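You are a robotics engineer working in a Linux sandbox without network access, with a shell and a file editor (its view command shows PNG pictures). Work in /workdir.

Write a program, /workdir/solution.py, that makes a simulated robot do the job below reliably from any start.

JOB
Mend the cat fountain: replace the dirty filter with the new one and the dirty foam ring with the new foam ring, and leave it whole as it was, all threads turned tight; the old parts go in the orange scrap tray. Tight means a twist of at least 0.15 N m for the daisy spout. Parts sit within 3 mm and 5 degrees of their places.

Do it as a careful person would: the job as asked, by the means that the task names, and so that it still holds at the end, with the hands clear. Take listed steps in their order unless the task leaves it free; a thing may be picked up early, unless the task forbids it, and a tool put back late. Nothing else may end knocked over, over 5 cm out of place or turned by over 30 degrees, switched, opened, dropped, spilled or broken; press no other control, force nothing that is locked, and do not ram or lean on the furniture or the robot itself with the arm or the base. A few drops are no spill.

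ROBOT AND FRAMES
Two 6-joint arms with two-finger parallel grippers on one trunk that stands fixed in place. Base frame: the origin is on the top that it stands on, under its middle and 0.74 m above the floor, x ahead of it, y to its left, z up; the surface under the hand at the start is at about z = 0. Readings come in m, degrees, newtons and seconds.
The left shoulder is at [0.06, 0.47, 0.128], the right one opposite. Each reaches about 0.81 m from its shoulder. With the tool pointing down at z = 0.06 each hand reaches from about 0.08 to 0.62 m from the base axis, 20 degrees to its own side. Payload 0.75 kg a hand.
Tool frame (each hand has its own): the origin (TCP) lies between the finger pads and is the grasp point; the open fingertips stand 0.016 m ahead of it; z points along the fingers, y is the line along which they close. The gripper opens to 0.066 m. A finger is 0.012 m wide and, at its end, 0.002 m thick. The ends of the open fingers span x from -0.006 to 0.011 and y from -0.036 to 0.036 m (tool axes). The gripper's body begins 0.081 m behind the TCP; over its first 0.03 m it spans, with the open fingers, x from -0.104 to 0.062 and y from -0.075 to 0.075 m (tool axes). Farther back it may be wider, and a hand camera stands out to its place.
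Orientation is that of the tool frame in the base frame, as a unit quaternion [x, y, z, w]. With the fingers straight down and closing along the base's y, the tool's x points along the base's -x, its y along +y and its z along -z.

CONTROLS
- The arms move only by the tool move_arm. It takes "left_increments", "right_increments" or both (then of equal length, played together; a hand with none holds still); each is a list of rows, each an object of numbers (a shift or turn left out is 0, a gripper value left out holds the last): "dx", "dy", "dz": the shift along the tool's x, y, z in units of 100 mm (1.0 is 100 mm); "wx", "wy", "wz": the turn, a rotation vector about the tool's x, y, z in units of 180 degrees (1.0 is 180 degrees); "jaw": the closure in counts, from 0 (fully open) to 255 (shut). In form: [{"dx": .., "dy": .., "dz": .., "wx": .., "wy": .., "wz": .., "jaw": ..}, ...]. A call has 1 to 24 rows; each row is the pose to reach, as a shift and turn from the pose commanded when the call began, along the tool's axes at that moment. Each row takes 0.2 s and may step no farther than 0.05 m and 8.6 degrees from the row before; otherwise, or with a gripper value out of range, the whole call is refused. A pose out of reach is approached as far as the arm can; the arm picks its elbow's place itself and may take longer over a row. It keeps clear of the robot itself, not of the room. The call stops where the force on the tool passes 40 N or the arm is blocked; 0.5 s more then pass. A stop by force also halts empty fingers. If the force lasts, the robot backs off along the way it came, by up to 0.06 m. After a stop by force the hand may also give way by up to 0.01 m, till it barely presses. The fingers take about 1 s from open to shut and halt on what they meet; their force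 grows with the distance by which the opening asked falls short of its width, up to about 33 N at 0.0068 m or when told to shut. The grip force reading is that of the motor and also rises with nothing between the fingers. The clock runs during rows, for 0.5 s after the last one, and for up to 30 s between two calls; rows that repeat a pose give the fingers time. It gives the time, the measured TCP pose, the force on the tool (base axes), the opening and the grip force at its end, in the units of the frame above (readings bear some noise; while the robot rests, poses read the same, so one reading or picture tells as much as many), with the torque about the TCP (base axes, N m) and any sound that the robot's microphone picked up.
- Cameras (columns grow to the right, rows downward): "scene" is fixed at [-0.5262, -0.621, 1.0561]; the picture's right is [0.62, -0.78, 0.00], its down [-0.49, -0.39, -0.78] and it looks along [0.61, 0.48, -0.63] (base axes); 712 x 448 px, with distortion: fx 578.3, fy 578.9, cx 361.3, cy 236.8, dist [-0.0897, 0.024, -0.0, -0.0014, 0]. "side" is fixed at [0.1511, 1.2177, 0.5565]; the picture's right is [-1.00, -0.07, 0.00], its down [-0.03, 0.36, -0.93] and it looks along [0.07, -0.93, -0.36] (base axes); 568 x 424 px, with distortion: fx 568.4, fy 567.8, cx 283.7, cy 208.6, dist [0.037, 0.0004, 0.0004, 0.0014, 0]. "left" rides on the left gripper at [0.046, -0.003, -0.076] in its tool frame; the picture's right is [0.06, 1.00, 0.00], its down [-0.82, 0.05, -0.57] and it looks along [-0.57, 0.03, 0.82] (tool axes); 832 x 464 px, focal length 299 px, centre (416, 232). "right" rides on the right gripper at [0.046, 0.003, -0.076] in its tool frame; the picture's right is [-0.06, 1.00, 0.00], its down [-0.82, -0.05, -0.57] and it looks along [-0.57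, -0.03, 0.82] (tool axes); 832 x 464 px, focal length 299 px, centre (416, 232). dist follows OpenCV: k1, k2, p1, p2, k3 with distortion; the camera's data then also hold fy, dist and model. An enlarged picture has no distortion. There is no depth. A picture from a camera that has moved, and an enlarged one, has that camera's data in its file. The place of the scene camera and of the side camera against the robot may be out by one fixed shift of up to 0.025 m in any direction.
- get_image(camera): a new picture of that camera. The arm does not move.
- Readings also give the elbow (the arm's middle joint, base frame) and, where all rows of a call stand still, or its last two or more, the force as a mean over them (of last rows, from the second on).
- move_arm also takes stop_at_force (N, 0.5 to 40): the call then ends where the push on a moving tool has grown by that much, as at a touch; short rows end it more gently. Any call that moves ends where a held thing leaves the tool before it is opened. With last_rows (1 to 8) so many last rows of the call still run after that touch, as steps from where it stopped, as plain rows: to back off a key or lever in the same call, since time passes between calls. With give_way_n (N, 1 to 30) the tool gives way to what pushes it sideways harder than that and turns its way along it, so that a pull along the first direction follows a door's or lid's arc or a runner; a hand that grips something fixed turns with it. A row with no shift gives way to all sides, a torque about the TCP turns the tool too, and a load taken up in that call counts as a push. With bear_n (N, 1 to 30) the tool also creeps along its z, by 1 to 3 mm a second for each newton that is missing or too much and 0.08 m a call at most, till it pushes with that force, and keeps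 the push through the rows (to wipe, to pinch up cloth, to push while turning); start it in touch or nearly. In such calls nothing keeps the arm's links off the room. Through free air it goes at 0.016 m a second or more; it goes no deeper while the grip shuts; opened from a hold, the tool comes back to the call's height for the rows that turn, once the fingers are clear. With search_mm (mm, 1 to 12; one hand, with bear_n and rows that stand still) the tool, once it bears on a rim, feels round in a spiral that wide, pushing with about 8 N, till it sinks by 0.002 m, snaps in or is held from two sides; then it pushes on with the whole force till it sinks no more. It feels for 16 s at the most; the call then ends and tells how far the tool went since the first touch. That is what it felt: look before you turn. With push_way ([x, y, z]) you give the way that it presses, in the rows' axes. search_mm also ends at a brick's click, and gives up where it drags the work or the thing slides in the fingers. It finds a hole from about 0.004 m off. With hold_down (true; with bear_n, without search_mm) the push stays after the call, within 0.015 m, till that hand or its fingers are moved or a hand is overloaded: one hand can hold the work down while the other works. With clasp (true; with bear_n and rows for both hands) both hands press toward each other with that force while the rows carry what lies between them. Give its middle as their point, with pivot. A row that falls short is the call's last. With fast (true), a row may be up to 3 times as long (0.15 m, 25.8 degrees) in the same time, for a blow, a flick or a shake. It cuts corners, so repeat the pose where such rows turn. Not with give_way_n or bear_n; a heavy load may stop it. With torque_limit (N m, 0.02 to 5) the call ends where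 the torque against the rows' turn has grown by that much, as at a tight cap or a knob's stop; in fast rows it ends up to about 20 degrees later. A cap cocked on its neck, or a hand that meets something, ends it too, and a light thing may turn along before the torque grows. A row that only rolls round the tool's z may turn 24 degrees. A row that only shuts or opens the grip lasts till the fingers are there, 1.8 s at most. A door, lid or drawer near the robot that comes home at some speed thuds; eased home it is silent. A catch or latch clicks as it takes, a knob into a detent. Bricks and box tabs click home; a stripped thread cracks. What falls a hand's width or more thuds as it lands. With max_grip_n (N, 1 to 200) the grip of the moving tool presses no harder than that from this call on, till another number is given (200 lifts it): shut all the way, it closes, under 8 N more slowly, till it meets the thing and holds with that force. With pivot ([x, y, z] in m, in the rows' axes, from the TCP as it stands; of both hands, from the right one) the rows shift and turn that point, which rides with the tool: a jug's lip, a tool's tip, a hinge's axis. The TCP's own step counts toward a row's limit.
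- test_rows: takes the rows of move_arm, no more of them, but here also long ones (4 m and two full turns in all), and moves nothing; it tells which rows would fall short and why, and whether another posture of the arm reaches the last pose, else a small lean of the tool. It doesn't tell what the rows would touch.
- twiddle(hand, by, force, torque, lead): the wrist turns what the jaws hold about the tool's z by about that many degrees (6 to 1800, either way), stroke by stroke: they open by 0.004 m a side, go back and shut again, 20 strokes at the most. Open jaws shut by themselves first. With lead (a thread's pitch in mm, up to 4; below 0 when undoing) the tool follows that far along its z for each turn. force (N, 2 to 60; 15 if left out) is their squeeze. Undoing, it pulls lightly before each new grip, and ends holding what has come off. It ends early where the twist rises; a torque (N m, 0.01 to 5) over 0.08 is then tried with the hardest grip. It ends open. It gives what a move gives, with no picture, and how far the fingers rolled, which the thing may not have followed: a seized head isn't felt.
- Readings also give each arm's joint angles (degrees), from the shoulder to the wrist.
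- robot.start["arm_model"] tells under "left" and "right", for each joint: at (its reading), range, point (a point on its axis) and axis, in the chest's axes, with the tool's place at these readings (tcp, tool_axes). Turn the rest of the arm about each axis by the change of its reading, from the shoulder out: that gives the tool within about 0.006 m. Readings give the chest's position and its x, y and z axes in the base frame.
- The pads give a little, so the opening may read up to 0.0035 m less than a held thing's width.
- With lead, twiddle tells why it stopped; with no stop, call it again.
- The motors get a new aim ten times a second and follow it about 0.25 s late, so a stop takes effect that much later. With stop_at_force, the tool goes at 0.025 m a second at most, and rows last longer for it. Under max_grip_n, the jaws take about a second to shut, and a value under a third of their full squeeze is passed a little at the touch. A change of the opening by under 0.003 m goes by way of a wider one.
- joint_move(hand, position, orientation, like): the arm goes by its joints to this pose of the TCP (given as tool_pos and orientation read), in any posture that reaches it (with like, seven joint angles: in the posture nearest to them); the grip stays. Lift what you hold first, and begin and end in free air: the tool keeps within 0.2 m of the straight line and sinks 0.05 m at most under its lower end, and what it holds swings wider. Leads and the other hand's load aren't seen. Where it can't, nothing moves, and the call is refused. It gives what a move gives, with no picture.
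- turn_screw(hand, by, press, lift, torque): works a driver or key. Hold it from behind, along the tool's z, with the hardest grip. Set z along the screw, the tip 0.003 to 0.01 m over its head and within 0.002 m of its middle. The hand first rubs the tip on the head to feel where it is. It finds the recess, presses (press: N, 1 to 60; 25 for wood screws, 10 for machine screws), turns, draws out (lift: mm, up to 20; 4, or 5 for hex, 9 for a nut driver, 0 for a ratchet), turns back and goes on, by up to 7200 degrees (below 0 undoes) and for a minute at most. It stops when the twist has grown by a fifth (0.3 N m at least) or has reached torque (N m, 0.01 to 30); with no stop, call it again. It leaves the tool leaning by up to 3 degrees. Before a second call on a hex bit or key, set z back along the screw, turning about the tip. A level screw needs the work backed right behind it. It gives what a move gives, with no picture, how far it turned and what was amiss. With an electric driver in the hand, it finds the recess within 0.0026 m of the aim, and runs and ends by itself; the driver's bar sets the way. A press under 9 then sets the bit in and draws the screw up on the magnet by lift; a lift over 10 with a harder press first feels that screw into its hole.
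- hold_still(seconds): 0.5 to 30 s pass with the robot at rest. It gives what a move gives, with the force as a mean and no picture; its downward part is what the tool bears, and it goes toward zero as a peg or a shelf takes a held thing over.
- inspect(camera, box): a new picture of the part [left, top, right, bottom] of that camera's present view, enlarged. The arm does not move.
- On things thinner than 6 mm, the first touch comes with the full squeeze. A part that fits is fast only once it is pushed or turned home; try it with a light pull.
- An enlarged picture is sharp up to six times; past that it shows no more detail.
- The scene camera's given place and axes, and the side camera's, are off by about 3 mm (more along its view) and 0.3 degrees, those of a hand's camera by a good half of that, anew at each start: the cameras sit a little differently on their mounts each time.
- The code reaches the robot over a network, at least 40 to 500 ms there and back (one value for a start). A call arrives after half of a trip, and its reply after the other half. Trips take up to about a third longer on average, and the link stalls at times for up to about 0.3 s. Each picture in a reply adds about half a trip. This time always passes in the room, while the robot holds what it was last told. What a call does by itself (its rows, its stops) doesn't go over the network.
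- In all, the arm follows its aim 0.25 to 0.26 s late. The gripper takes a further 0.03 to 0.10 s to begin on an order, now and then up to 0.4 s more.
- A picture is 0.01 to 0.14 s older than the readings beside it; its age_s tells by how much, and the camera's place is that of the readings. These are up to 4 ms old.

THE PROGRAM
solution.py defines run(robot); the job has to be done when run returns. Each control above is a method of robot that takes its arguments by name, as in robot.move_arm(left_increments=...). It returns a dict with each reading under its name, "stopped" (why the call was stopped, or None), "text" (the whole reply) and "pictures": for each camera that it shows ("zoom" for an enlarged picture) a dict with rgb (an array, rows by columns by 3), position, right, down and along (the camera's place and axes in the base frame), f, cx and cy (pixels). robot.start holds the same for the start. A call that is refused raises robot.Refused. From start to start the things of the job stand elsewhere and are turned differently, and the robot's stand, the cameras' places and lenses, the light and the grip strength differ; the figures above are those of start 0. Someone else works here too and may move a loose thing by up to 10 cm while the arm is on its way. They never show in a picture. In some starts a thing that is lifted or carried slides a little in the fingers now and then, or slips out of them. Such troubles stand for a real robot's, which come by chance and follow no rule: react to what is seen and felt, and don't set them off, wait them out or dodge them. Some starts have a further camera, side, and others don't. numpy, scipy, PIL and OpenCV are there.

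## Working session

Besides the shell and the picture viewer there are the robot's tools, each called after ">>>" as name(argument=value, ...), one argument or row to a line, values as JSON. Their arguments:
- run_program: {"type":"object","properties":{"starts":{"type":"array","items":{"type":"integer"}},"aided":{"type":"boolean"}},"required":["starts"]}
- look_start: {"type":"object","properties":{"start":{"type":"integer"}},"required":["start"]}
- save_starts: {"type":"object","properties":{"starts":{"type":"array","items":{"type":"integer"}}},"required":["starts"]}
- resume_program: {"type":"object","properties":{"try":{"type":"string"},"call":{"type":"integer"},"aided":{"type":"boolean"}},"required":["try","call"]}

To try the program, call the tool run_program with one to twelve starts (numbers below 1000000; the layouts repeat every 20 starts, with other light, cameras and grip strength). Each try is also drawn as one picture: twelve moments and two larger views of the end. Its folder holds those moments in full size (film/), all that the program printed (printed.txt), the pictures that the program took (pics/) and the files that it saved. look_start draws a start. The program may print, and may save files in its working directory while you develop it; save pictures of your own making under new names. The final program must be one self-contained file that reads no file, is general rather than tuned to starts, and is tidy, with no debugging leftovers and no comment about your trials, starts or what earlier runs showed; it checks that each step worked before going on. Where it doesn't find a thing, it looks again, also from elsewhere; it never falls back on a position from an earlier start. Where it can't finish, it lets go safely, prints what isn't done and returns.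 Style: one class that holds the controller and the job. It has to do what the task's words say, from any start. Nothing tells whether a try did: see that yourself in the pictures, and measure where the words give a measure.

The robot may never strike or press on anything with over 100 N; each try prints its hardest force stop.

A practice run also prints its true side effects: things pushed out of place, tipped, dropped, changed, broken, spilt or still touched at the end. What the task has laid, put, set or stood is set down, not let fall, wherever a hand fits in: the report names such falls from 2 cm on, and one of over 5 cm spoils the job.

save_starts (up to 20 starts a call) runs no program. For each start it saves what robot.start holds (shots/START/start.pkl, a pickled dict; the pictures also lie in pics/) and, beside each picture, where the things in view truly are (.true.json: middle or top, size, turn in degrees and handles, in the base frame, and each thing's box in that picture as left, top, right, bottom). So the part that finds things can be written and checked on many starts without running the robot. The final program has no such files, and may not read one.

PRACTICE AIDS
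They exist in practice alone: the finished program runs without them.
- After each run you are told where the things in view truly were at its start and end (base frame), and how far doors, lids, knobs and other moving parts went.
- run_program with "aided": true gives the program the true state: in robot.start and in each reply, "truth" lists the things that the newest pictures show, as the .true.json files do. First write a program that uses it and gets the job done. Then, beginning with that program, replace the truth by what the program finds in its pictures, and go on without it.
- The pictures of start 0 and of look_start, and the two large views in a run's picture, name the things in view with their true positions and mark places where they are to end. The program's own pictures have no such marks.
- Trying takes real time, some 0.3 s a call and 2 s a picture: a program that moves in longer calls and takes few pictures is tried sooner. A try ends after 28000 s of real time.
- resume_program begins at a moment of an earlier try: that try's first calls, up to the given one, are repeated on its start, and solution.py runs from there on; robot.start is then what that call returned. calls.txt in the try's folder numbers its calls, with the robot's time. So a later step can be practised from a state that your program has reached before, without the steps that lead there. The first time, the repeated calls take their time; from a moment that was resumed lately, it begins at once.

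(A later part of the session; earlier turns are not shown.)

```bash
cd /workdir/dev; cat k_cal.py; cat mkx.sh; cat dbg.py; cat x13.py
```

```text
    # ---------------------------------------------------------------- cameras

    @staticmethod
    def picture_axes(picture):
        return Rotation.from_matrix(np.array([picture["right"], picture["down"], picture["along"]])).as_matrix()

    def camera_pose(self, hand, q, offsets, mount_error):
        place, tool = self.chain(hand, q + offsets)[:2]
        seat, axes = self.arms[hand].mount
        return place + tool @ (seat + mount_error[:3]), axes @ self.turn(mount_error[3:]) @ tool.T

    def snapshot(self, hand):
        """A picture from the hand's camera, with the camera's true pose."""
        picture = self.call("get_image", camera=hand)["pictures"][hand]
        seat, axes = self.arms[hand].mount
        tool = self.picture_axes(picture).T @ axes
        q = self.solve(hand, picture["position"] - tool @ seat, tool, self.joints(hand))
        return self.place_view(SimpleNamespace(
            hand=hand, q=self.joints(hand) if q is None else q, rgb=picture["rgb"], f=picture["f"],
            centre=np.array([picture["cx"], picture["cy"]]) - 0.5, gap=self.gap(hand)))

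    def look(self, hand):
        """A view from the hand at rest, ready to be measured in."""
        arm = self.arms[hand]
        self.call("hold_still", seconds=0.5)
        view = self.prepare(self.snapshot(hand))
        if arm.holds:
            self.poses[arm.holds] = self.compose((view.tcp, view.tool), arm.in_hand)
        return view

    def place_view(self, view):
        arm = self.arms[view.hand]
        view.place, view.axes = self.camera_pose(view.hand, view.q, arm.offsets, arm.mount_error)
        view.tcp, view.tool = self.chain(view.hand, view.q + arm.offsets)[:2]
        return view

    @staticmethod
    def project(view, points):
        local = (points - view.place) @ view.axes.T
        return local[..., :2] / np.maximum(local[..., 2:], 1e-3) * view.f + view.centre

    @staticmethod
    def on_level(view, pixels, z):
        """Where the rays through these pixels meet the level z (far away for those that never do)."""
        pixels = np.asarray(pixels, float)
        rays = np.concatenate([(pixels - view.centre) / view.f, np.ones(pixels.shape[:-1] + (1,))], -1) @ view.axes
        return view.place + rays * (z - view.place[2]) / np.minimum(rays[..., 2:], -1e-3)

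    # ---------------------------------------------------------------- calibration on the dish's ring of dashes

    @staticmethod
    def dark_spots(rgb):
        """Middles and areas of the small dark spots that lie wholly on white."""
        grey = cv2.cvtColor(rgb, cv2.COLOR_RGB2GRAY).astype(np.float32)
        ground = cv2.morphologyEx(grey, cv2.MORPH_CLOSE, np.ones((29, 29)))
        count, labels, stats, _ = cv2.connectedComponentsWithStats(((grey < 0.6 * ground) & (ground > 90)).astype(np.uint8))
        darkest = rgb.min(2)
        spots = []
        for i in range(1, count):
            x, y, w, h, area = stats[i]
            if not 5 < area < 1200 or min(x, y) < 4 or x + w + 4 > grey.shape[1] or y + h + 4 > grey.shape[0]:
                continue
            box = np.s_[y - 4:y + h + 4, x - 4:x + w + 4]
            near, mid, far = (cv2.dilate((labels[box] == i).astype(np.uint8), np.ones((n, n))) > 0 for n in (3, 4, 6))
            white = np.median(grey[box][far & ~near])
            weight = np.clip(white - grey[box], 0, None) * near
            if np.percentile(darkest[box][far & ~mid], 5) < 0.62 * white or not weight.any():
                continue
            rows, columns = np.mgrid[box]
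            spots.append([(weight * columns).sum() / weight.sum(), (weight * rows).sum() / weight.sum(), area])
        return np.array(spots).reshape(-1, 3)

    def dash_points(self, foot, angles):
        return foot + np.c_[DASH_R * self.heading(angles).T, np.full(len(angles), DASH_Z)]

    def find_dashes(self, view, foot):
        """The dish in a view, by its dashes, if it is about level with this foot; it is sought there first. Else None."""
        spots, level = self.dark_spots(view.rgb), foot[2]
        points, right, down = (self.on_level(view, spots[:, :2] + step, level + DASH_Z) for step in ((0, 0), (1, 0), (0, 1)))
        sizes = spots[:, 2] * np.abs(np.cross(right - points, down - points)[:, 2]) / DASH_AREA
        likely = (np.linalg.norm(points - view.place, axis=1) < 0.75) & (sizes > 0.35) & (sizes < 1.8)
        pixels, points, sizes = spots[likely, :2], points[likely, :2], sizes[likely]
        on_ring = np.abs(np.linalg.norm(points - foot[:2], axis=1) - DASH_R) < 0.011
        for leeway in (0.3, 0.15, 0.8):
            found = self.match_dashes(view, pixels[on_ring & (np.abs(sizes - 1) < leeway)], foot, 5)
            if found:
                return found
        if len(points) < 9:
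            return None
        centres = (points[:, None] + DASH_R * self.heading(np.arange(48) * np.pi / 24).T).reshape(-1, 2)
        radii = np.linalg.norm(points - centres[:, None], axis=2)
        votes = np.maximum(0, 1 - np.abs(radii - DASH_R) / 0.012).sum(1) - 0.5 * (radii < DASH_R - 0.025).sum(1)
        for _ in range(4):
            best = votes.argmax()
            found = self.match_dashes(view, pixels[np.abs(radii[best] - DASH_R) < 0.02], np.r_[centres[best], level], 9)
            if found:
                return found
            votes[np.linalg.norm(centres - centres[best], axis=1) < 0.01] = -np.inf
        return None

    def match_dashes(self, view, pixels, foot, fewest):
        """Number the dashes by freeing the camera's pose until they lie evenly on their ring."""
        if len(pixels) < fewest:
            return None

        def shifted(x):
            return SimpleNamespace(place=view.place + x[:3], axes=view.axes @ self.turn([x[3], x[4], 0]), f=view.f, centre=view.centre)

        def spokes(x):
            return (self.on_level(shifted(x), pixels, foot[2] + DASH_Z) - foot)[:, :2]

        x = least_squares(lambda y: np.r_[(np.linalg.norm(spokes(y), axis=1) - DASH_R) / 0.0005, y[2] / 0.01, y[3:] / (4 * DEG)],
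                          np.zeros(5), loss="soft_l1", x_scale=0.01, max_nfev=30).x
        for _ in range(3):
            angles = self.angle_of(spokes(x).T)
            phase = np.angle(np.exp(2j * np.pi * angles / DASH_STEP).sum()) / (2 * np.pi) * DASH_STEP
            angles = np.round((angles - phase) / DASH_STEP) * DASH_STEP
            fit = least_squares(lambda y: np.r_[(self.project(shifted(y), self.dash_points(foot, y[5] + angles)) - pixels).ravel(),
                                                y[3:5]],
                                np.r_[x[:5], phase], loss="cauchy", f_scale=0.5, x_scale=0.01, max_nfev=30)
            x = fit.x
        good = np.abs(fit.fun[:-2]).reshape(-1, 2).max(1) < 0.35 + 0.03 / (view.place[2] - foot[2])
        if good.sum() < max(fewest, 0.6 * len(pixels)) or abs(x[2]) > 0.05 or np.abs(x[3:5]).max() > 12 * DEG:
            return None
        axes = view.axes.T @ shifted(x).axes
        middle = self.on_level(view, self.project(shifted(x), foot + UP * DASH_Z), foot[2] + DASH_Z)[:2]
        return SimpleNamespace(view=view, pixels=pixels[good], angles=x[5] + angles[good], middle=middle,
                               pose=(view.place + axes @ (foot - shifted(x).place), axes))

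    def fit_arm(self, hand, sightings):
        """Set the joint offsets and the camera mount that explain all sightings.
        Gives the misfit and the dish's place and turn as this arm sees them."""
        arm, seat = self.arms[hand], self.parts[DISH].seat
        spread = np.r_[np.full(6, 2.5 * DEG), np.full(3, 0.002), np.full(3, 0.25 * DEG)]
        phase = sightings[0].angles[0]
        spokes = [seen.angles - seen.angles[0] + np.round((seen.angles[0] - phase) / DASH_STEP) * DASH_STEP for seen in sightings]

        def misfit(x):
            out = [x[:12] / spread]
            for seen, angles in zip(sightings, spokes):
                place, axes = self.camera_pose(hand, seen.view.q, x[:6], x[6:12])
                view = SimpleNamespace(place=place, axes=axes, f=seen.view.f, centre=seen.view.centre)
                error = self.project(view, self.dash_points(np.r_[x[12:14], seat], x[14] + angles)) - seen.pixels
                out += [(error - error.mean(0)).ravel() / 0.15, error.mean(0) / 0.25]
            return np.concatenate(out)

        fit = least_squares(misfit, np.r_[arm.offsets, arm.mount_error, sightings[-1].middle, phase], x_scale=0.01, method="lm")
        arm.offsets, arm.mount_error = fit.x[:6], fit.x[6:12]
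        return np.sqrt(np.mean(fit.fun ** 2)), fit.x[12:]

    def viewpoint(self, hand, target, side, back, z, pitch=0.0, roll=0.0):
        """A tool pose, back from target and turned by side from the arm's own line; None if it is not safe to take."""
        yaw = self.bearing(hand, target) + side
        place, tool = np.r_[target[:2] - back * self.heading(yaw), z], self.downward(yaw, pitch, roll)
        if np.linalg.norm(place[:2]) < 0.19 or np.linalg.norm(place[:2] - self.arms[hand].shoulder) < 0.15 or place[0] < 0.02:
            return None
        return None if self.joints_for(hand, place, tool, spare=5 * DEG) is None else (place, tool)

    def calibrate(self, hand, centre, views):
        """Look at the dish from many sides and fit the arm's errors to what is seen.
        Gives the dish's place and turn, or None."""
        sightings, misfit, dish = [], np.inf, None
        for side, back, z, pitch, roll in CALIBRATION_VIEWS:
            poses = (self.viewpoint(hand, centre, way * side * share * DEG, back + more, z - 0.02 * (share < 1 and z > 0.2),
                                    (pitch * share - 120 * max(more - 0.06, 0)) * DEG, roll * DEG)
                     for way in (1, -1) for more in np.arange(0, 0.28, 0.03) for share in (1, 0.7, 0.45) if share > 0.9 - 6 * more)
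            pose = next(filter(None, poses), None)
            if pose is None:
                continue
            self.move(hand, *pose, swing=True)
            self.call("hold_still", seconds=0.5)
            views.append(self.snapshot(hand))
            seen = self.find_dashes(views[-1], np.r_[centre, self.parts[DISH].seat])
            if seen and len(seen.pixels) > 8:
                sightings.append(seen)
                misfit, dish = self.fit_arm(hand, sightings)
                centre = dish[:2]
        if len(sightings) < 4 or misfit > 2.5:
            self.arms[hand].offsets, self.arms[hand].mount_error = np.zeros(6), np.zeros(6)
            return None
        self.balance_on_dish(hand, sightings)
        return dish

    def balance_on_dish(self, hand, sightings):
        """Take the camera's colour cast from the white dish."""
        colours = []
        for seen in sightings:
            dashes = seen.pixels
            colours.append(self.sample(seen.view.rgb.astype(np.float32), dashes + 0.18 * (dashes.mean(0) - dashes)))
        colours = np.vstack(colours)
        white = np.median(colours[colours.sum(1) <= np.median(colours.sum(1))], 0)
        self.arms[hand].balance = (white[1] / white).astype(np.float32)

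    def reconcile(self, dishes):
        """Neither arm can see its own first joint's error. Turn both until they agree on the dish; gives its place."""
        def seen(hand, turn):
            shoulder = self.arms[hand].shoulder
            return np.r_[shoulder + self.turn(UP * turn)[:2, :2] @ (dishes[hand][:2] - shoulder), dishes[hand][2] + turn]

        def misfit(turns):
            apart = seen("left", turns[0]) - seen("right", turns[1])
            apart[2] = (apart[2] + DASH_STEP / 2) % DASH_STEP - DASH_STEP / 2
            return np.r_[apart / [0.001, 0.001, 0.2 * DEG], turns / (1.5 * DEG)]

        fit = least_squares(misfit, np.zeros(2))
        turns = fit.x if fit.cost < 60 else np.zeros(2)
        for hand, turn in zip(HANDS, turns):
            self.arms[hand].offsets[0] += turn * self.arms[hand].axes[0, 2]
        return np.mean([seen(hand, turn)[:2] for hand, turn in zip(HANDS, turns)], 0)

#!/bin/bash
# build an experiment: core parts + debugging wrapper + script
cd /workdir/dev
cat k_head.py k_kin.py k_cal.py $(ls k_see.py k_map.py k_job.py 2>/dev/null) > core.py
{ cat core.py; echo; echo "import sys; sys.path.insert(0,'/workdir/dev'); import dbg; from dbg import log; Dbg=dbg.make(FountainJob)"; cat $1; } > ../solution.py
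import pickle, sys, glob, os, copy
import numpy as np, cv2
np.set_printoptions(precision=4,suppress=True,linewidth=200)
LOG=None
def log(*a):
    global LOG
    if LOG is None: LOG=open('dbg.txt','a',buffering=1)
    print(*a,file=LOG)
def make(Base):
    class Dbg(Base):
        def __init__(s,robot,resume=None):
            s.truths={}; s.views=[]
            if resume:
                d=pickle.load(open(resume,'rb')); s.__dict__.update(d); s.robot=robot; s.views=[]
                if 'left_tool_pos' in robot.start: s.state=robot.start
            else:
                s.ncall=0; Base.__init__(s,robot)
            s.take(robot.start)
        def take(s,r):
            for t in r.get('truth') or []: s.truths[t['name']+('' if 'centre' in t else ' top')]=t
        def call(s,control,**kw):
            r=Base.call(s,control,**kw); s.ncall+=1; s.take(r)
            h=kw.get('hand') or ('left' if 'left_increments' in kw else 'right' if 'right_increments' in kw else None)
            ex={k:v for k,v in r.items() if k not in('text','pictures','truth','time_s','taken') and not k.startswith(('left_','right_','chest','left joints','right joints')) and v is not None}
            short={k:(len(v) if k.endswith('increments') else v) for k,v in kw.items()}
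            if h:
                p,R=s.pose(h); tilt=np.degrees(R[:2,2])
                log(f'#{s.ncall} t={r["time_s"]:.0f}',control,short,'p',np.round(p*1e3,1),'tilt',tilt.round(1),'yaw %.0f'%np.degrees(s.yaw(h)),'F',r[h+'_ft_force'],'Mz',r[h+'_moment'][2],'gap %.1f'%(r[h+'_finger_gap']*1e3),r[h+'_gripper_force'],ex or '')
            elif control!='get_image': log(f'#{s.ncall}',control,short,ex or '')
            return r
        def send(s,h,commands,**o):
            q0=s.joints(h); r=Base.send(s,h,commands,**o); a=s.arms[h]
            pickle.dump((s.ncall,h,q0,a.command,s.joints(h),a.bias,a.play,s.state[h+'_ft_force'],s.state[h+'_moment'],len(commands),a.holds,r),open('dyn.pkl','ab')); return r
        def snapshot(s,hand):
            v=Base.snapshot(s,hand); v.n=s.ncall; v.truth=copy.deepcopy(s.truths); s.keep(v); log(f'#{s.ncall} look',hand); return v
        def fit_arm(s,h,S):
            r=Base.fit_arm(s,h,S); log('   fit',h,len(S),len(S[-1].pixels),'%.2f'%r[0],r[1]); return r
        def keep(s,v):
            os.makedirs('v',exist_ok=True); d=dict(v.__dict__); d.pop('rgb'); pickle.dump(d,open(f'v/{v.n:03d}.pkl','wb')); cv2.imwrite(f'v/{v.n:03d}.png',v.rgb[:,:,::-1])
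        def checkpoint(s,tag=''):
            d={k:v for k,v in s.__dict__.items() if k not in('robot','views')}
            pickle.dump(d,open(f'ck{s.ncall}.pkl','wb')); log('CHECKPOINT',s.ncall,tag)
        def tell(s,*names):
            for n in names:
                t=s.truths.get(n); log('   truth',n,t and {k:t[k] for k in('centre','size','yaw','tilt','foot_top_z') if k in t})
        def zoom(s,cam,point,r,tag):
            from lib0 import project
            p=s.call('get_image',camera=cam)['pictures'][cam]; u=project(p,np.array(point,float))[0]; k=p['f']*r/np.linalg.norm(point-p['position'])
            H,W=p['rgb'].shape[:2]; box=[int(max(0,u[0]-k*W/H)),int(max(0,u[1]-k)),int(min(W,u[0]+k*W/H)),int(min(H,u[1]+k))]
            z=s.call('inspect',camera=cam,box=box)['pictures']['zoom']; cv2.imwrite(f'z_{tag}.png',z['rgb'][:,:,::-1]); return z
        TN={'bowl':'cat fountain','cage':'filter cage'}
        def true(s,n):
            t=s.truths.get(s.TN.get(n,n)); return None if t is None else np.r_[t['centre'][:2],t['foot_top_z'][0]]
        def cmp(s,n,tag=''):
            t=s.true(n); T=s.truths.get(s.TN.get(n,n),{})
            if n in s.poses: log('  ~',tag,n,(s.poses[n][0]*1e3).round(1),'lean %.1f'%np.degrees(s.lean_of(s.poses[n])),'err',None if t is None else ((s.poses[n][0]-t)*1e3).round(1),'true tilt',T.get('tilt'),'yaw',T.get('yaw'))
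        def best_fit(s,views,name,guesses,reach):
            f=Base.best_fit(s,views,name,guesses,reach)
            if f or len(guesses)<5: log('  fit',name,len(views),len(guesses),f and ('sup %.2f n %d like %.2f'%(f.support,f.count,f.likeness),(f.pose[0]*1e3).round(1).tolist(),'%.1f'%np.degrees(s.lean_of(f.pose))))
            return f
        def find_dashes(s,v,level):
            f=Base.find_dashes(s,v,level)
            if s.main: log('  dashes',f and (len(f.pixels),(f.pose[0]*1e3).round(1).tolist(),'%.1f'%np.degrees(s.lean_of(f.pose))))
            return f
        def see(s,views,name,*a):
            r=Base.see(s,views,name,*a); s.cmp(name,'see %s'%r); return r
        def see_held(s,h):
            v=Base.see_held(s,h); a=s.arms[h]; s.cmp(a.holds,'held'); log('  in_hand',(a.in_hand[0]*1e3).round(1),np.degrees(a.in_hand[1][:2,2]).round(1)); return v
        def see_tray(s,views):
            r=Base.see_tray(s,views); t=s.truths.get('orange scrap tray',{}); log('  ~ tray',r,s.tray and (s.tray[0],round(np.degrees(s.angle_of(s.tray[1][:,0])))),t.get('centre'),t.get('yaw')); return r
        def glide(s,h,place,tool,**k):
            r=Base.glide(s,h,place,tool,**k); log('  glide',r,((s.pose(h)[0]-place)*1e3).round(1)); return r
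        def lower(s,*a):
            r=Base.lower(s,*a); log('  LOWER %.1f'%(r*1e3)); return r
        def easiest(s,hand,name,opening,choices):
            p,R=Base.easiest(s,hand,name,opening,choices); log('  easiest',hand,name,(p*1e3).round(),'yaw %.0f'%np.degrees(s.angle_of(R[:,1])-np.pi/2),'z',R[:,2].round(2),'crowd %.2f'%s.crowding(name,s.hand_points(opening),p,R)); return p,R
        def free_hands(s):
            import traceback; log('@ RETRY'); Base.free_hands(s)
    for n in('approach','pick','set_down','slip_on','check_seated','search','screw','unscrew','tighten','release','find_tray'):
        def w(s,*a,_n=n,_f=getattr(Base,n),**k):
            log('>',_n,*[x for x in a if isinstance(x,str)],f't={s.state["time_s"]:.0f}')
            try: return _f(s,*a,**k)
            except Exception as e:
                if not getattr(e,'told',0): log('@ TROUBLE in',_n,f'#{s.ncall}',repr(e)); e.told=1
                raise
        setattr(Dbg,n,w)
    return Dbg
def run(robot):
    import time, traceback
    resume=open('/workdir/dev/resume.txt').read().split() if robot.start['time_s']>1 else None
    s=Dbg(robot,resume and resume[0]); first=getattr(s,'next_step',0); last=int(resume[1]) if resume and len(resume)>1 else 99
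    for i,(what,step,*args) in enumerate(s.steps()):
        if i<first or i>last: continue
        log('@ STEP',i,what,f'#{s.ncall} t={s.state["time_s"]:.0f} cpu={time.process_time():.0f}')
        try: s.attempt(step,*args)
        except Exception as e:
            log('@ FAILED',traceback.format_exc()); print('failed',what,repr(e)); return
        s.next_step=i+1; s.checkpoint(what)
    for h in HANDS: s.park(h)
    log('@ DONE',s.state['time_s'],time.process_time())
    for n in ('cat fountain','daisy spout','drinking dish','filter cage','new filter','new foam ring','dirty filter','dirty foam ring'): s.tell(n)
```

```bash
cd /workdir/dev; cat k_see.py
```

```text
    # ---------------------------------------------------------------- finding round parts by their edges

    def new_part(self, profile, marks, face, zone=(0, 99, -1), **facts):
        corners = np.array(profile, float)
        solid = cv2.fillPoly(np.zeros((400, 480), np.uint8), [np.round((corners + [0, 50]) * 2).astype(np.int32)], 1)
        depth, away = (cv2.distanceTransform(mask, cv2.DIST_L2, 5) for mask in (solid, 1 - solid))
        sides = np.roll(corners, -1, 0) - corners
        normals = sides[:, ::-1] * [1, -1]
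        edges = [(corner, normals[i - 1], normals[i]) for i, corner in enumerate(corners)
                 if zone[0] < corner[0] < zone[1] and corner[1] > zone[2] and tuple(corner) not in marks
                 and sides[i - 1] @ normals[i] > 0]
        edges += [(np.array(mark), UP[1:], -UP[1:]) for mark in marks]
        points, faces = [], []
        for (radius, height), *beside in edges:
            count = int(np.clip(2.5 * radius, 20, 120))
            outward = self.heading(np.arange(count) * 2 * np.pi / count).T
            points.append(np.c_[radius * outward, np.full(count, height)] / 1000)
            faces.append([np.c_[r * outward, np.full(count, z)] for r, z in beside])
        patch = [np.r_[r * self.heading(a), face[2]] / 1000 for r in np.linspace(face[0], face[1], 3) for a in np.arange(19) / 3]
        return SimpleNamespace(field=(away - depth) / 2000, points=np.vstack(points), faces=np.hstack(faces),
                               patch=np.array(patch), face=np.array(face) / 1000, radius=corners[:, 0].max() / 1000,
                               height=corners[:, 1].max() / 1000, **facts)

    def distance(self, name, pose, points):
        """How far points are from a part's surface; below zero inside it."""
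        local = (points - pose[0]) @ pose[1]
        field = self.parts[name].field
        row, column = (local[..., 2] + 0.05) * 2000 + 0.5, np.hypot(local[..., 0], local[..., 1]) * 2000 + 0.5
        return field[np.clip(row, 0, field.shape[0] - 1).astype(int), np.minimum(column, field.shape[1] - 1).astype(int)]

    def finger_points(self, gap, side):
        return np.array([(x, side * (gap / 2 + y), z) for z, *xs, thick in FINGER for x in xs for y in (0, thick)])

    def prepare(self, view):
        """Give the view a white-balanced image and a mask of what the fingers leave in sight."""
        view.image = view.rgb.astype(np.float32) * self.arms[view.hand].balance
        view.soft = cv2.GaussianBlur(np.sqrt(view.image + 10), (0, 0), 0.7)
        slope = cv2.Sobel(view.soft, -1, 1, 0, scale=0.25) + 1j * cv2.Sobel(view.soft, -1, 0, 1, scale=0.25)
        grain = (slope ** 2).sum(2)
        grain /= np.abs(grain) + 0.25
        hidden = np.zeros(view.rgb.shape[:2], np.uint8)
        for side in (-1, 1):
            pixels = self.project(view, view.tcp + self.finger_points(view.gap, side) @ view.tool.T)
            cv2.fillConvexPoly(hidden, cv2.convexHull(np.clip(pixels, -4000, 4000).astype(np.int32)), 1)
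        hidden[[0, -1]] = hidden[:, [0, -1]] = 1
        view.clear = (1 - cv2.dilate(hidden, np.ones((9, 9)))).astype(np.float32)
        view.grain = cv2.GaussianBlur(np.dstack([grain.real, grain.imag]) * view.clear[..., None], (0, 0), 1.0)
        return view

    @staticmethod
    def sample(image, pixels):
        flat = np.asarray(pixels, np.float32).reshape(len(pixels), -1, 2)
        values = cv2.remap(image, flat[..., 0], flat[..., 1], cv2.INTER_LINEAR)
        return values.reshape(pixels.shape[:-1] + image.shape[2:])

    def in_sight(self, view, points, solids):
        """Which points are hidden neither by the fingers nor by these (name, pose) solids."""
        seen = self.sample(view.clear, self.project(view, points)) > 0.5
        rays = view.place - points
        along = points[:, None] + (rays / np.linalg.norm(rays, axis=1)[:, None])[:, None] * np.arange(0.002, 0.11, 0.0025)[:, None]
        for name, pose in solids:
            seen &= self.distance(name, pose, along).min(1) > -0.0006
        return seen

    def contour(self, view, name, pose, others):
        """The points of a part that show as edges in a view, in the part's own axes."""
        part, (place, axes) = self.parts[name], pose
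        facing = (part.faces * ((view.place - place) @ axes - part.points)).sum(2) > 0
        points = part.points[facing[0] != facing[1]]
        return points[self.in_sight(view, place + points @ axes.T, [(name, pose), *others])] if len(points) else points

    def drawn(self, view, pose, points):
        """The pixels of contour points, and the contour's normals there."""
        pixels, ahead = (self.project(view, pose[0] + (points + k * np.cross(UP, points)) @ pose[1].T) for k in (0, 0.01))
        return pixels, (ahead - pixels)[:, ::-1] * [1, -1] / np.linalg.norm(ahead - pixels, axis=1)[:, None]

    def snap(self, view, name, pose, reach, others):
        """Shift a pose sideways, by up to reach, to where most edges run along its contour. Gives their share and the pose."""
        points = self.contour(view, name, pose, others)
        if len(points) < 20:
            return 0.0, pose
        pixels, normals = self.drawn(view, pose, points)
        middle = pose[0] + pose[1][:, 2] * self.parts[name].face[2]
        span = int(min(reach * view.f / np.linalg.norm(middle - view.place), 60)) + 1
        grain = cv2.copyMakeBorder(view.grain, *[span] * 4, cv2.BORDER_CONSTANT)
        votes = sum(grain[row:row + 2 * span + 1, column:column + 2 * span + 1] @ np.float32([x * x - y * y, 2 * x * y])
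                    for (column, row), (x, y) in zip(np.round(pixels).astype(int), normals)) / len(points)
        shift = np.array(np.unravel_index(votes.argmax(), votes.shape))[::-1] - span
        return votes.max(), (pose[0] + self.on_level(view, self.project(view, middle) + shift, middle[2]) - middle, pose[1])

    def edge_offsets(self, view, pixels, normals, window):
        """For each pixel, how far along its normal the likeliest edge lies, and how strong that is."""
        steps = np.arange(-np.ceil(2.5 * window) - 1, np.ceil(2.5 * window) + 1.5, 0.5)
        across = normals[:, ::-1] * [1, -1]
        strips = np.stack([self.sample(view.soft, pixels[:, None] + k * across[:, None] + steps[:, None] * normals[:, None])
                           for k in (-1.5, 0, 1.5)])
        line = strips.mean(0)
        strength = np.linalg.norm(line[:, 2:] - line[:, :-2], axis=2)
        askew = np.linalg.norm(strips[2] - strips[0], axis=2)[:, 1:-1] / 3
        before, here, after = strength[:, :-2], strength[:, 1:-1], strength[:, 2:]
        offsets = steps[2:-2] + 0.25 * (after - before) / np.maximum(2 * here - before - after, 1e-6)
        quality = np.where((here >= before) & (here > after), np.maximum(here - 1.5 * askew[:, 1:-1], 0), 0)
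        best = (np.sqrt(quality) * np.exp(-0.5 * (steps[2:-2] / window) ** 2)).argmax(1)
        rows = np.arange(len(pixels))
        return np.clip(offsets[rows, best], steps[0], steps[-1]), quality[rows, best]

    def fit_part(self, views, name, pose, spread, others=(), windows=(4, 3, 2, 1.5, 1.2)):
        """Lay a part's contour on the edges in the views. spread: how far its middle may be from the given pose along
        the base's axes, and how far its axis may lean. Gives the pose, the share of the contour found and its length."""
        part, middle = self.parts[name], UP * self.parts[name].face[2]
        spread = np.r_[spread[:3], spread[3], spread[3]]
        x, support, count = np.zeros(5), 0.0, 0

        def posed(x):
            axes = pose[1] @ self.turn([x[3], x[4], 0])
            return pose[0] + x[:3] + (pose[1] - axes) @ middle, axes

        def pixels_at(x, view, points):
            place, axes = posed(x)
            return self.project(view, place + points @ axes.T)

        for window in windows:
            rows, offsets, strengths = [], [], []
            for view in views:
                points = self.contour(view, name, posed(x), others)
                if not len(points):
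                    continue
                pixels, normals = self.drawn(view, posed(x), points)
                offset, strength = self.edge_offsets(view, pixels, normals, window)
                rows.append(np.stack([((pixels_at(x + d, view, points) - pixels) * normals).sum(1) / 1e-5
                                      for d in np.eye(5) * 1e-5], 1))
                offsets.append(offset)
                strengths.append(strength)
            if sum(map(len, rows)) < 12:
                return SimpleNamespace(pose=pose, support=0.0, count=0)
            rows, offsets, strengths = np.vstack(rows), np.concatenate(offsets), np.concatenate(strengths)
            step = np.zeros(5)
            for _ in range(5):
                weights = strengths / (strengths + 0.4) / (1 + ((offsets - rows @ step) / (0.5 * window)) ** 2) / 2
                step = np.linalg.solve(rows.T @ (rows * weights[:, None]) + np.diag(spread ** -2.0),
                                       rows.T @ (weights * offsets) - x / spread ** 2)
            x = x + step
            support = np.mean(np.exp(-0.5 * (offsets - rows @ step) ** 2) * np.minimum(strengths / 0.3, 1))
            count = len(rows)
        return SimpleNamespace(pose=posed(x), support=support, count=count)

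    @staticmethod
    def chroma(colours):
        """Red and blue against green, as logarithms: the same in light and shade."""
        logs = np.log(colours + 12)
        return logs[..., [0, 2]] - logs[..., 1:2]

    def likeness(self, name, colours):
        """From 0 to 1, how much colours look like a part's."""
        own = np.array(self.parts[name].colour)
        miss = self.chroma(colours) - own
        size = np.linalg.norm(own)
        along = miss @ own / max(size, 1e-6)
        return np.exp(-0.5 * (((miss ** 2).sum(-1) - along ** 2) / (0.06 + 0.13 * size) ** 2 + (along / (0.06 + 0.3 * size)) ** 2))

    def likeness_at(self, view, name, pose, others):
        """How much the face of a part, if it lay at this pose, has that part's colour."""
        if self.parts[name].colour is None:
            return 1.0
        points = pose[0] + self.parts[name].patch @ pose[1].T
        points = points[self.in_sight(view, points, [(name, pose), *others])]
        return self.likeness(name, np.median(self.sample(view.image, self.project(view, points)), 0)) if len(points) > 5 else 0.0

    def solids(self, *leave_out):
        return [(name, pose) for name, pose in self.poses.items() if name not in leave_out]

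    def best_fit(self, views, name, guesses, reach):
        """The best proof of a part in the views near any of the (pose, spread) guesses, or None."""
        others = self.solids(name)
        snapped = [(*self.snap(views[-1], name, pose, reach, others), spread) for pose, spread in guesses]
        fits = []
        for _, pose, spread in sorted(snapped, key=lambda s: -s[0])[:4]:
            fit = self.fit_part(views, name, pose, spread, others)
            fit.likeness = max(self.likeness_at(view, name, fit.pose, others) for view in views)
            if fit.support > 0.5 and fit.count >= 25 and fit.likeness > 0.15:
                fits.append(fit)
        return max(fits, key=lambda fit: fit.support, default=None)

    def flatten(self, view, image, centre, reach, z, cell):
        """An image laid on the level z round centre, and the points of its cells."""
        steps = np.arange(-reach, reach + cell / 2, cell)
        points = np.stack(np.broadcast_arrays(centre[0] + steps[:, None], centre[1] + steps, z), -1)
        return self.sample(image, self.project(view, points)), points

    def colour_spots(self, view, name, centre, reach, count=4):
        """Pixels of the patches round centre that have a part's colour and about its size."""
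        part, cell = self.parts[name], 0.002
        colours, points = self.flatten(view, view.image, centre, reach + 0.05, part.face[2], cell)
        clear = self.sample(view.clear, self.project(view, points))
        alike = (self.likeness(name, colours) * clear * np.minimum(colours.max(2) / 50, 1)).astype(np.float32)
        size = part.face[1] / cell
        votes = cv2.GaussianBlur(alike, (0, 0), 0.5 * size) - 1.2 * cv2.GaussianBlur(alike, (0, 0), 1.5 * size)
        peaks = (votes == cv2.dilate(votes, np.ones((11, 11)))) & (votes > 0.04)
        peaks &= np.linalg.norm(points[..., :2] - centre[:2], axis=2) < reach
        return self.project(view, points[peaks][np.argsort(-votes[peaks])[:count]])

    def ways_to_lie(self, view, name, pixel, flat):
        """The (pose, spread) guesses for a part whose face shows at this pixel."""
        face, guesses = UP * self.parts[name].face[2], []
        for foot in (0.0, 0.004, 0.011, 0.02, 0.03, 0.04, 0.05, 0.062):
            middle = self.on_level(view, pixel, foot + face[2])
            outward = (middle - self.poses[BOWL][0]) * [1, 1, 0]
            if foot < 0.005 and np.linalg.norm(outward) > 0.08:
                guesses.append(((middle - face, np.eye(3)), [0.005, 0.005, 0.001, DEG]))
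            if not flat and (0.03 if foot > 0.01 else 0.07) < np.linalg.norm(outward) < 0.115:
                for lean in (-15 * DEG, 0, 15 * DEG):
                    axes = self.turn(np.cross(UP, outward) * lean / np.linalg.norm(outward))
                    guesses.append(((middle - axes @ face, axes), [0.005, 0.005, 0.006, 8 * DEG]))
        return guesses

    def has_room(self, name, pose):
        """Whether a part could lie so, without being inside another."""
        part = self.parts[name]
        points = pose[0] + np.vstack([part.patch - UP * depth for depth in (0.003, 0.008)]) @ pose[1].T
        return (np.linalg.norm((pose[0] - self.poses[BOWL][0])[:2]) > part.radius
                and all(np.mean(self.distance(other, place, points) < 0.001) < (0.4 if other == BOWL else 0.12)
                        for other, place in self.solids(name)))

    def spot_part(self, views, name, centre, reach, flat=False):
        """Find a loose part in the views, within reach of centre."""
        fits = [self.best_fit(views, name, self.ways_to_lie(views[-1], name, pixel, flat), 0.016)
                for pixel in self.colour_spots(views[-1], name, centre, reach)]
        fits = [fit for fit in fits if fit and self.has_room(name, fit.pose)]
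        return max(fits, key=lambda fit: fit.support * fit.likeness ** 0.2, default=None)
```

```bash
cd /workdir/dev; cat k_map.py
```

```text
    # ---------------------------------------------------------------- the table and what stands on it

    def look_round(self, hand, radius=0.22, sides=(-20, 15, 48, 78), pitch=0.0):
        """Pictures from above everything, from the hand's own side to the middle of the table."""
        shoulder = self.arms[hand].shoulder
        for side in sides:
            yaw = -np.sign(shoulder[1]) * side * DEG
            place = np.r_[shoulder + (radius + 0.001 * abs(side)) * self.heading(yaw), 0.3]
            self.move(hand, place, self.downward(yaw, (pitch - 0.25 * abs(side)) * DEG), step=0.04, swing=True)
            yield self.snapshot(hand)

    def look_all_over(self):
        """Views of the whole table, as far as the hands reach."""
        for radius, pitch in ((0.2, 30), (0.24, 0)):
            for hand in self.by_nearness(self.poses[BOWL][0]):
                self.use(hand)
                self.rise(hand)
                yield from map(self.prepare, self.look_round(hand, radius, (90, 55, 20, -20), pitch))

    def find_fountain(self, views):
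        """The fountain's rough place. The pictures taken are added to views."""
        for radius, sides in ((0.22, (78, 48, 15, -20)), (0.3, (-5, 30, 62, 90)), (0.16, (100, 70, 40, 10))):
            fresh = []
            for hand in HANDS:
                self.use(hand)
                fresh += self.look_round(hand, radius, sides)
            views += fresh
            sightings = list(filter(None, (self.find_dashes(view, UP * self.parts[DISH].seat) for view in fresh)))
            if sightings:
                return max(sightings, key=lambda seen: len(seen.pixels)).middle
        raise Trouble("the fountain is nowhere to be seen")

    def survey(self):
        """Find the fountain, calibrate both arms on it, then map the table."""
        for hand in HANDS[::-1]:
            self.park(hand)
        for _ in range(3):
            views, dishes = [], {}
            centre = self.find_fountain(views)
            for hand in self.by_nearness(centre)[::-1]:
                self.use(hand)
                dishes[hand] = self.calibrate(hand, centre, views)
            if all(dish is not None for dish in dishes.values()):
                break
        else:
            raise Trouble("the arms cannot be calibrated")
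        self.put_bowl(self.reconcile(dishes))
        self.main = self.by_nearness(self.poses[BOWL][0])[0]
        views = [self.prepare(self.place_view(view)) for view in views]
        self.see_tray(views)
        self.map_room(views)
        for name in (NEW_FILTER, NEW_FOAM):
            self.spot_in_any(views, name)

    def map_points(self):
        return MAP_CORNER + np.moveaxis(np.indices(MAP_SHAPE), 0, -1) * MAP_CELL

    def bare_table(self, view, wood):
        """Mask of the pixels that show bare wood."""
        tint, size = self.chroma(view.image), np.linalg.norm(wood)
        along, across = tint @ wood / size ** 2, np.abs(tint @ (wood[::-1] * [1, -1])) / size
        bare = (along > 0.4) & (along < 2.4) & (across < 0.05 + 0.15 * along * size) & (view.image[..., 0] > 45)
        return cv2.morphologyEx(bare.astype(np.float32), cv2.MORPH_OPEN, np.ones((3, 3))) * view.clear

    def map_room(self, views):
        """Space is free where bare wood was seen through it, and above such space. Keeps the distance to the rest."""
        points, votes = self.map_points(), np.zeros(MAP_SHAPE)
        for hand in HANDS:
            own = [view for view in views if view.hand == hand]
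            wood = np.median(np.vstack([self.chroma(view.image[:150:8, ::8]).reshape(-1, 2) for view in own
                                        if view.place[2] > 0.33]), 0)
            for view in own:
                rays = points - view.place
                steep = -rays[..., 2] > 0.35 * np.linalg.norm(rays, axis=-1)
                votes += self.sample(self.bare_table(view, wood), self.project(view, points)) * steep
        free = np.maximum.accumulate(votes > [0.9] + np.zeros(MAP_SHAPE) + 0.9 * (points[..., 2] > 0), axis=2)
        free |= np.linalg.norm((points - self.poses[BOWL][0])[..., :2], axis=-1) < 0.115
        if self.tray is not None:
            free |= (np.abs((points - self.tray[0]) @ self.tray[1])[..., :2] < TRAY_HALF + 0.025).all(-1)
        free[..., -2:] |= (np.linalg.norm(points[..., :2], axis=-1) > 0.06)[..., -2:]
        self.room = distance_transform_edt(free, sampling=MAP_CELL)

    def room_at(self, points):
        """How far points are from the things that are known only from the map."""
        cells = np.moveaxis((np.asarray(points) - MAP_CORNER) / MAP_CELL, -1, 0)
        return map_coordinates(self.room, cells.reshape(3, -1), order=1, mode="nearest").reshape(cells.shape[1:]) - 0.005

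    def see_tray(self, views):
        """Find the orange tray in the views; keeps its place and turn. Gives whether it was found."""
        cell, orange = 0.004, 0
        middle, reach = (np.array([0.25, 0.0]), 0.6) if self.tray is None else (self.tray[0], 0.3)
        for view in views:
            colours, points = self.flatten(view, view.image, middle, reach, TRAY_RIM * 0.7, cell)
            weight = self.sample(view.clear, self.project(view, points))
            weight *= ((view.place[2] / np.linalg.norm(points - view.place, axis=2)) ** 4) * (self.in_front(view, points))
            red = self.chroma(colours)[..., 0] > 0.5
            orange = orange + np.dstack([weight * red, weight])
        proof = ((2 * orange[..., 0] - orange[..., 1]) / (orange[..., 1] + 0.01)).astype(np.float32)
        steps = np.stack(np.meshgrid(*[np.arange(-32, 33) * cell] * 2, indexing="ij"), -1)
        best = (0.22, None)
        for yaw in np.arange(0, 180, 4) * DEG:
            outside = (np.abs(steps @ self.turn(UP * yaw)[:2, :2]) - TRAY_HALF).max(2)
            shape = np.where(outside < 0.02, np.clip(-outside / cell, -1, 1), 0) * (outside > -0.025)
            shape = (shape / np.abs(shape).sum()).astype(np.float32)
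            votes = 2 * cv2.filter2D(proof, -1, shape) - cv2.filter2D(np.abs(proof), -1, np.abs(shape))
            votes *= cv2.filter2D(np.maximum(proof, 0), -1, np.maximum(shape, 0)) > 0.14
            if votes.max() > best[0]:
                place = points[np.unravel_index(votes.argmax(), votes.shape)]
                best = (votes.max(), (np.r_[place[:2], TRAY_FLOOR], self.turn(UP * yaw)))
        self.tray = best[1] or self.tray
        return best[1] is not None

    def in_front(self, view, points):
        """Which of these points of the table are not hidden by the fountain or by what the hand holds."""
        seen = np.ones(points.shape[:-1], bool)
        for name, (place, _) in self.solids():
            part = self.parts[name]
            for z in (place[2], place[2] + part.height * 0.7):
                crossing = view.place + (points - view.place) * np.clip((z - view.place[2]) / (points[..., 2:] - view.place[2]), 0, 1)
                seen &= np.linalg.norm((crossing - place)[..., :2], axis=-1) > part.radius + 0.003
        return seen

    def spot_in_any(self, views, name):
        """Note where a loose part lies, if the views agree on a place. Gives whether they do."""
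        fits = list(filter(None, (self.spot_part([view], name, view.place, 0.35, flat=True) for view in views[::2])))
        places = np.array([fit.pose[0] for fit in fits]).reshape(-1, 3)
        near = np.linalg.norm(places[:, None] - places, axis=2) < 0.012
        weights = np.array([fit.support ** 3 * fit.count for fit in fits])
        if fits and near[(near @ weights).argmax()].sum() >= 2:
            self.poses[name] = fits[(near[(near @ weights).argmax()] * weights).argmax()].pose
        return name in self.poses

    # ---------------------------------------------------------------- planning

    def hand_points(self, opening):
        """Points all over the fingers and the body of the hand, in tool axes."""
        points = []
        for z in np.arange(TIP, -0.076, -0.004):
            low, high, thick = (np.interp(-z, -FINGER[:, 0], FINGER[:, k]) for k in (1, 2, 3))
            points += [(x, side * (opening / 2 + y), z) for side in (-1, 1) for x in np.linspace(low, high, 4)
                       for y in (0, thick / 2, thick)]
        for low, high in HAND_BOXES:
            points += list(np.stack(np.meshgrid(*np.linspace(low, high, 6).T), -1).reshape(-1, 3))
        return np.array(points)

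    def tray_distance(self, points):
        """How far points are from the tray's walls."""
        local = (points - self.tray[0]) @ self.tray[1]
        across = np.abs((np.abs(local[..., :2]) - TRAY_HALF + 0.004).max(-1)) - 0.004
        return np.hypot(np.maximum(across, 0), np.maximum(points[..., 2] - TRAY_RIM, 0)) + np.minimum(across, 0)

    def crowding(self, name, points, place, tool):
        """The cost of bringing the hand down to this pose round a part: it grows as other things come near."""
        points = place + points @ tool.T
        points = np.vstack([points, points[::3] + UP * 0.015, points[::3] + UP * 0.03])
        gaps = [self.distance(other, pose, points).min() for other, pose in self.solids(name, *self.stack * (name in self.stack))]
        gaps += [points[points[:, 2] > 0.01, 2].min()]
        if self.tray is not None:
            gaps.append(self.tray_distance(points).min())
        unknown = self.room_at(points[points[:, 2] > 0.06]).min()
        return (np.maximum(0, 1 - np.array(gaps) / 0.012) ** 2).sum() * 8 + max(0, 1 - unknown / 0.04) ** 2 * 3

    def easiest(self, hand, name, opening, choices):
        """Of the (place, tool, cost) choices, the reachable one that leaves the hand most room."""
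        points, best = self.hand_points(opening), (np.inf, None)
        costs = [cost + self.crowding(name, points, place, tool) for place, tool, cost in choices]
        for i in np.argsort(costs):
            place, tool, _ = choices[i]
            if costs[i] >= best[0]:
                break
            q = self.joints_for(hand, place, tool, spare=6 * DEG)
            if q is not None and self.joints_for(hand, self.overhead(hand, place), tool, q) is not None:
                best = min(best, (costs[i] + 0.3 * (q[5] / np.pi) ** 2, i))
        if best[1] is None:
            raise Trouble(f"the {hand} hand cannot reach for the {name}")
        return choices[best[1]][:2]

    def overhead(self, hand, place):
        """The point over this place at which the hand, and what it holds, pass above the fountain."""
        arm = self.arms[hand]
        top = max(pose[0][2] + self.parts[name].height for name, pose in self.solids(arm.holds))
        return np.r_[place[:2], max(top + 0.016 + (TIP if arm.holds is None else arm.in_hand[0][2]), 0.135, place[2])]

    def lean_for(self, hand, place):
        """The least outward lean of the tool with which the hand reaches this place; None if none does."""
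        for lean in (0, -10, -20):
            tool = self.downward(self.bearing(hand, place), lean * DEG)
            if self.joints_for(hand, np.r_[place[:2], 0.14], tool, spare=12 * DEG) is not None:
                return lean * DEG
        return None

    def choose_spot(self, name, hands):
        """A clear spot on the table for a part, that these hands reach. It is kept free of other parts from now on."""
        radius, purpose = self.parts[name].radius, name if len(hands) == 1 else "handing over"
        points = self.map_points()[..., 0, :].reshape(-1, 3)
        points = points[(np.abs(points[:, 0] - 0.25) < 0.175) & (np.abs(points[:, 1]) < 0.555)]
        taken = [(pose[0], self.parts[other].radius + 0.01 * (other == BOWL)) for other, pose in self.solids(name)]
        taken += [spot for other, spot in self.spots.items() if other != purpose]
        gaps = np.min([self.room_at(points)] + [np.linalg.norm((points - place)[:, :2], axis=1) - size for place, size in taken], 0)
        if self.tray is not None:
            gaps = np.minimum(gaps, (np.abs((points - self.tray[0]) @ self.tray[1])[:, :2] - TRAY_HALF).max(1))
        reaches = np.array([np.linalg.norm(points[:, :2] - self.arms[hand].shoulder, axis=1) for hand in hands])
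        merit = np.minimum(gaps - radius, 0.04) + 2 * np.minimum(gaps - radius - 0.012, 0)
        merit += 0.5 * np.minimum(self.room_at(points + UP * 0.12) - 0.12, 0) - 0.03 * np.linalg.norm(points - self.poses[BOWL][0], axis=1)
        merit -= (0.25 * np.maximum(reaches - 0.52, 0) + 0.5 * np.maximum(0.24 - reaches, 0)).sum(0)
        leaning = len(hands) > 1
        for i in np.argsort(-merit):
            if gaps[i] > radius and reaches[:, i].max() < (0.66 if leaning else 0.53):
                if all(self.lean_for(hand, points[i]) is not None for hand in hands):
                    self.spots[purpose] = (points[i], radius)
                    return points[i]
        raise Trouble(f"the table has no room for the {name}")

    def route(self, hand, place, tool):
        """Motor angles for a level move, straight or in an arc, whichever keeps farther from things."""
        arm, points, routes = self.arms[hand], self.hand_points(self.gap(hand))[::7], []
        if arm.holds:
            points = np.vstack([points, arm.in_hand[0] + self.parts[arm.holds].points[::7] @ arm.in_hand[1].T])
        for swing in (False, True):
            try:
                path = self.line(hand, place, tool, 0.03, swing)
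            except Trouble:
                continue
            poses = [self.chain(hand, q + arm.offsets)[:2] for q in path]
            room = np.array([min(self.room_at(at + points @ axes.T).min(), np.linalg.norm(at[:2] - arm.shoulder) - 0.15)
                             for at, axes in poses])
            routes.append((np.mean(np.maximum(0, 0.06 - room) ** 2), swing, path))
        if not routes:
            raise Trouble(f"the {hand} hand has no way there")
        return min(routes)[2]

    def rise(self, hand):
        """Go straight up to where the hand passes above the fountain."""
        place, tool = self.pose(hand)
        clear = self.overhead(hand, place)
        while clear[2] > place[2] + 0.004 and self.joints_for(hand, clear, tool, self.joints(hand), spare=0) is None:
            clear[2] -= 0.004
        if clear[2] > place[2] + 0.004:
            self.move(hand, clear, tool, step=0.02)

    def travel(self, hand, place, tool, within=None):
        """Go over everything to the point above a place; within asks for that precision there."""
        self.use(hand)
        self.rise(hand)
        place = self.overhead(hand, place)
        path = self.route(hand, place, tool)
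        if within:
            self.settle(hand, place, tool, within, path)
        else:
            self.drive(hand, path)

    def park(self, hand):
        """Draw the hand up and back to its own side."""
        arm = self.arms[hand]
        if BOWL in self.poses:
            self.rise(hand)
        place, bearing = self.pose(hand)[0], self.bearing(hand, self.pose(hand)[0])
        if np.linalg.norm(place[:2] - arm.shoulder) > 0.36 and self.room is None:
            self.move(hand, np.r_[arm.shoulder + 0.3 * self.heading(bearing), max(place[2], 0.25)], self.downward(bearing), step=0.04)
        self.move(hand, np.r_[arm.shoulder + [0.22, 0], 0.28], self.downward(0), step=0.04, swing=True)
        arm.parked = True

    def use(self, hand):
        """Get the other hand out of this one's way."""
        for other, arm in self.arms.items():
            if other != hand and not arm.parked:
                self.park(other)
        self.arms[hand].parked = False

    def put_bowl(self, centre):
        """Note the bowl's place, and with it that of all that sits on its riser."""
        self.poses[BOWL] = (np.r_[centre[:2], 0], np.eye(3))
        for name in self.stack:
            axes = self.aligned(self.poses[name][1], UP) if name in self.poses else np.eye(3)
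            self.poses[name] = (np.r_[centre[:2], self.parts[name].seat], axes)
```

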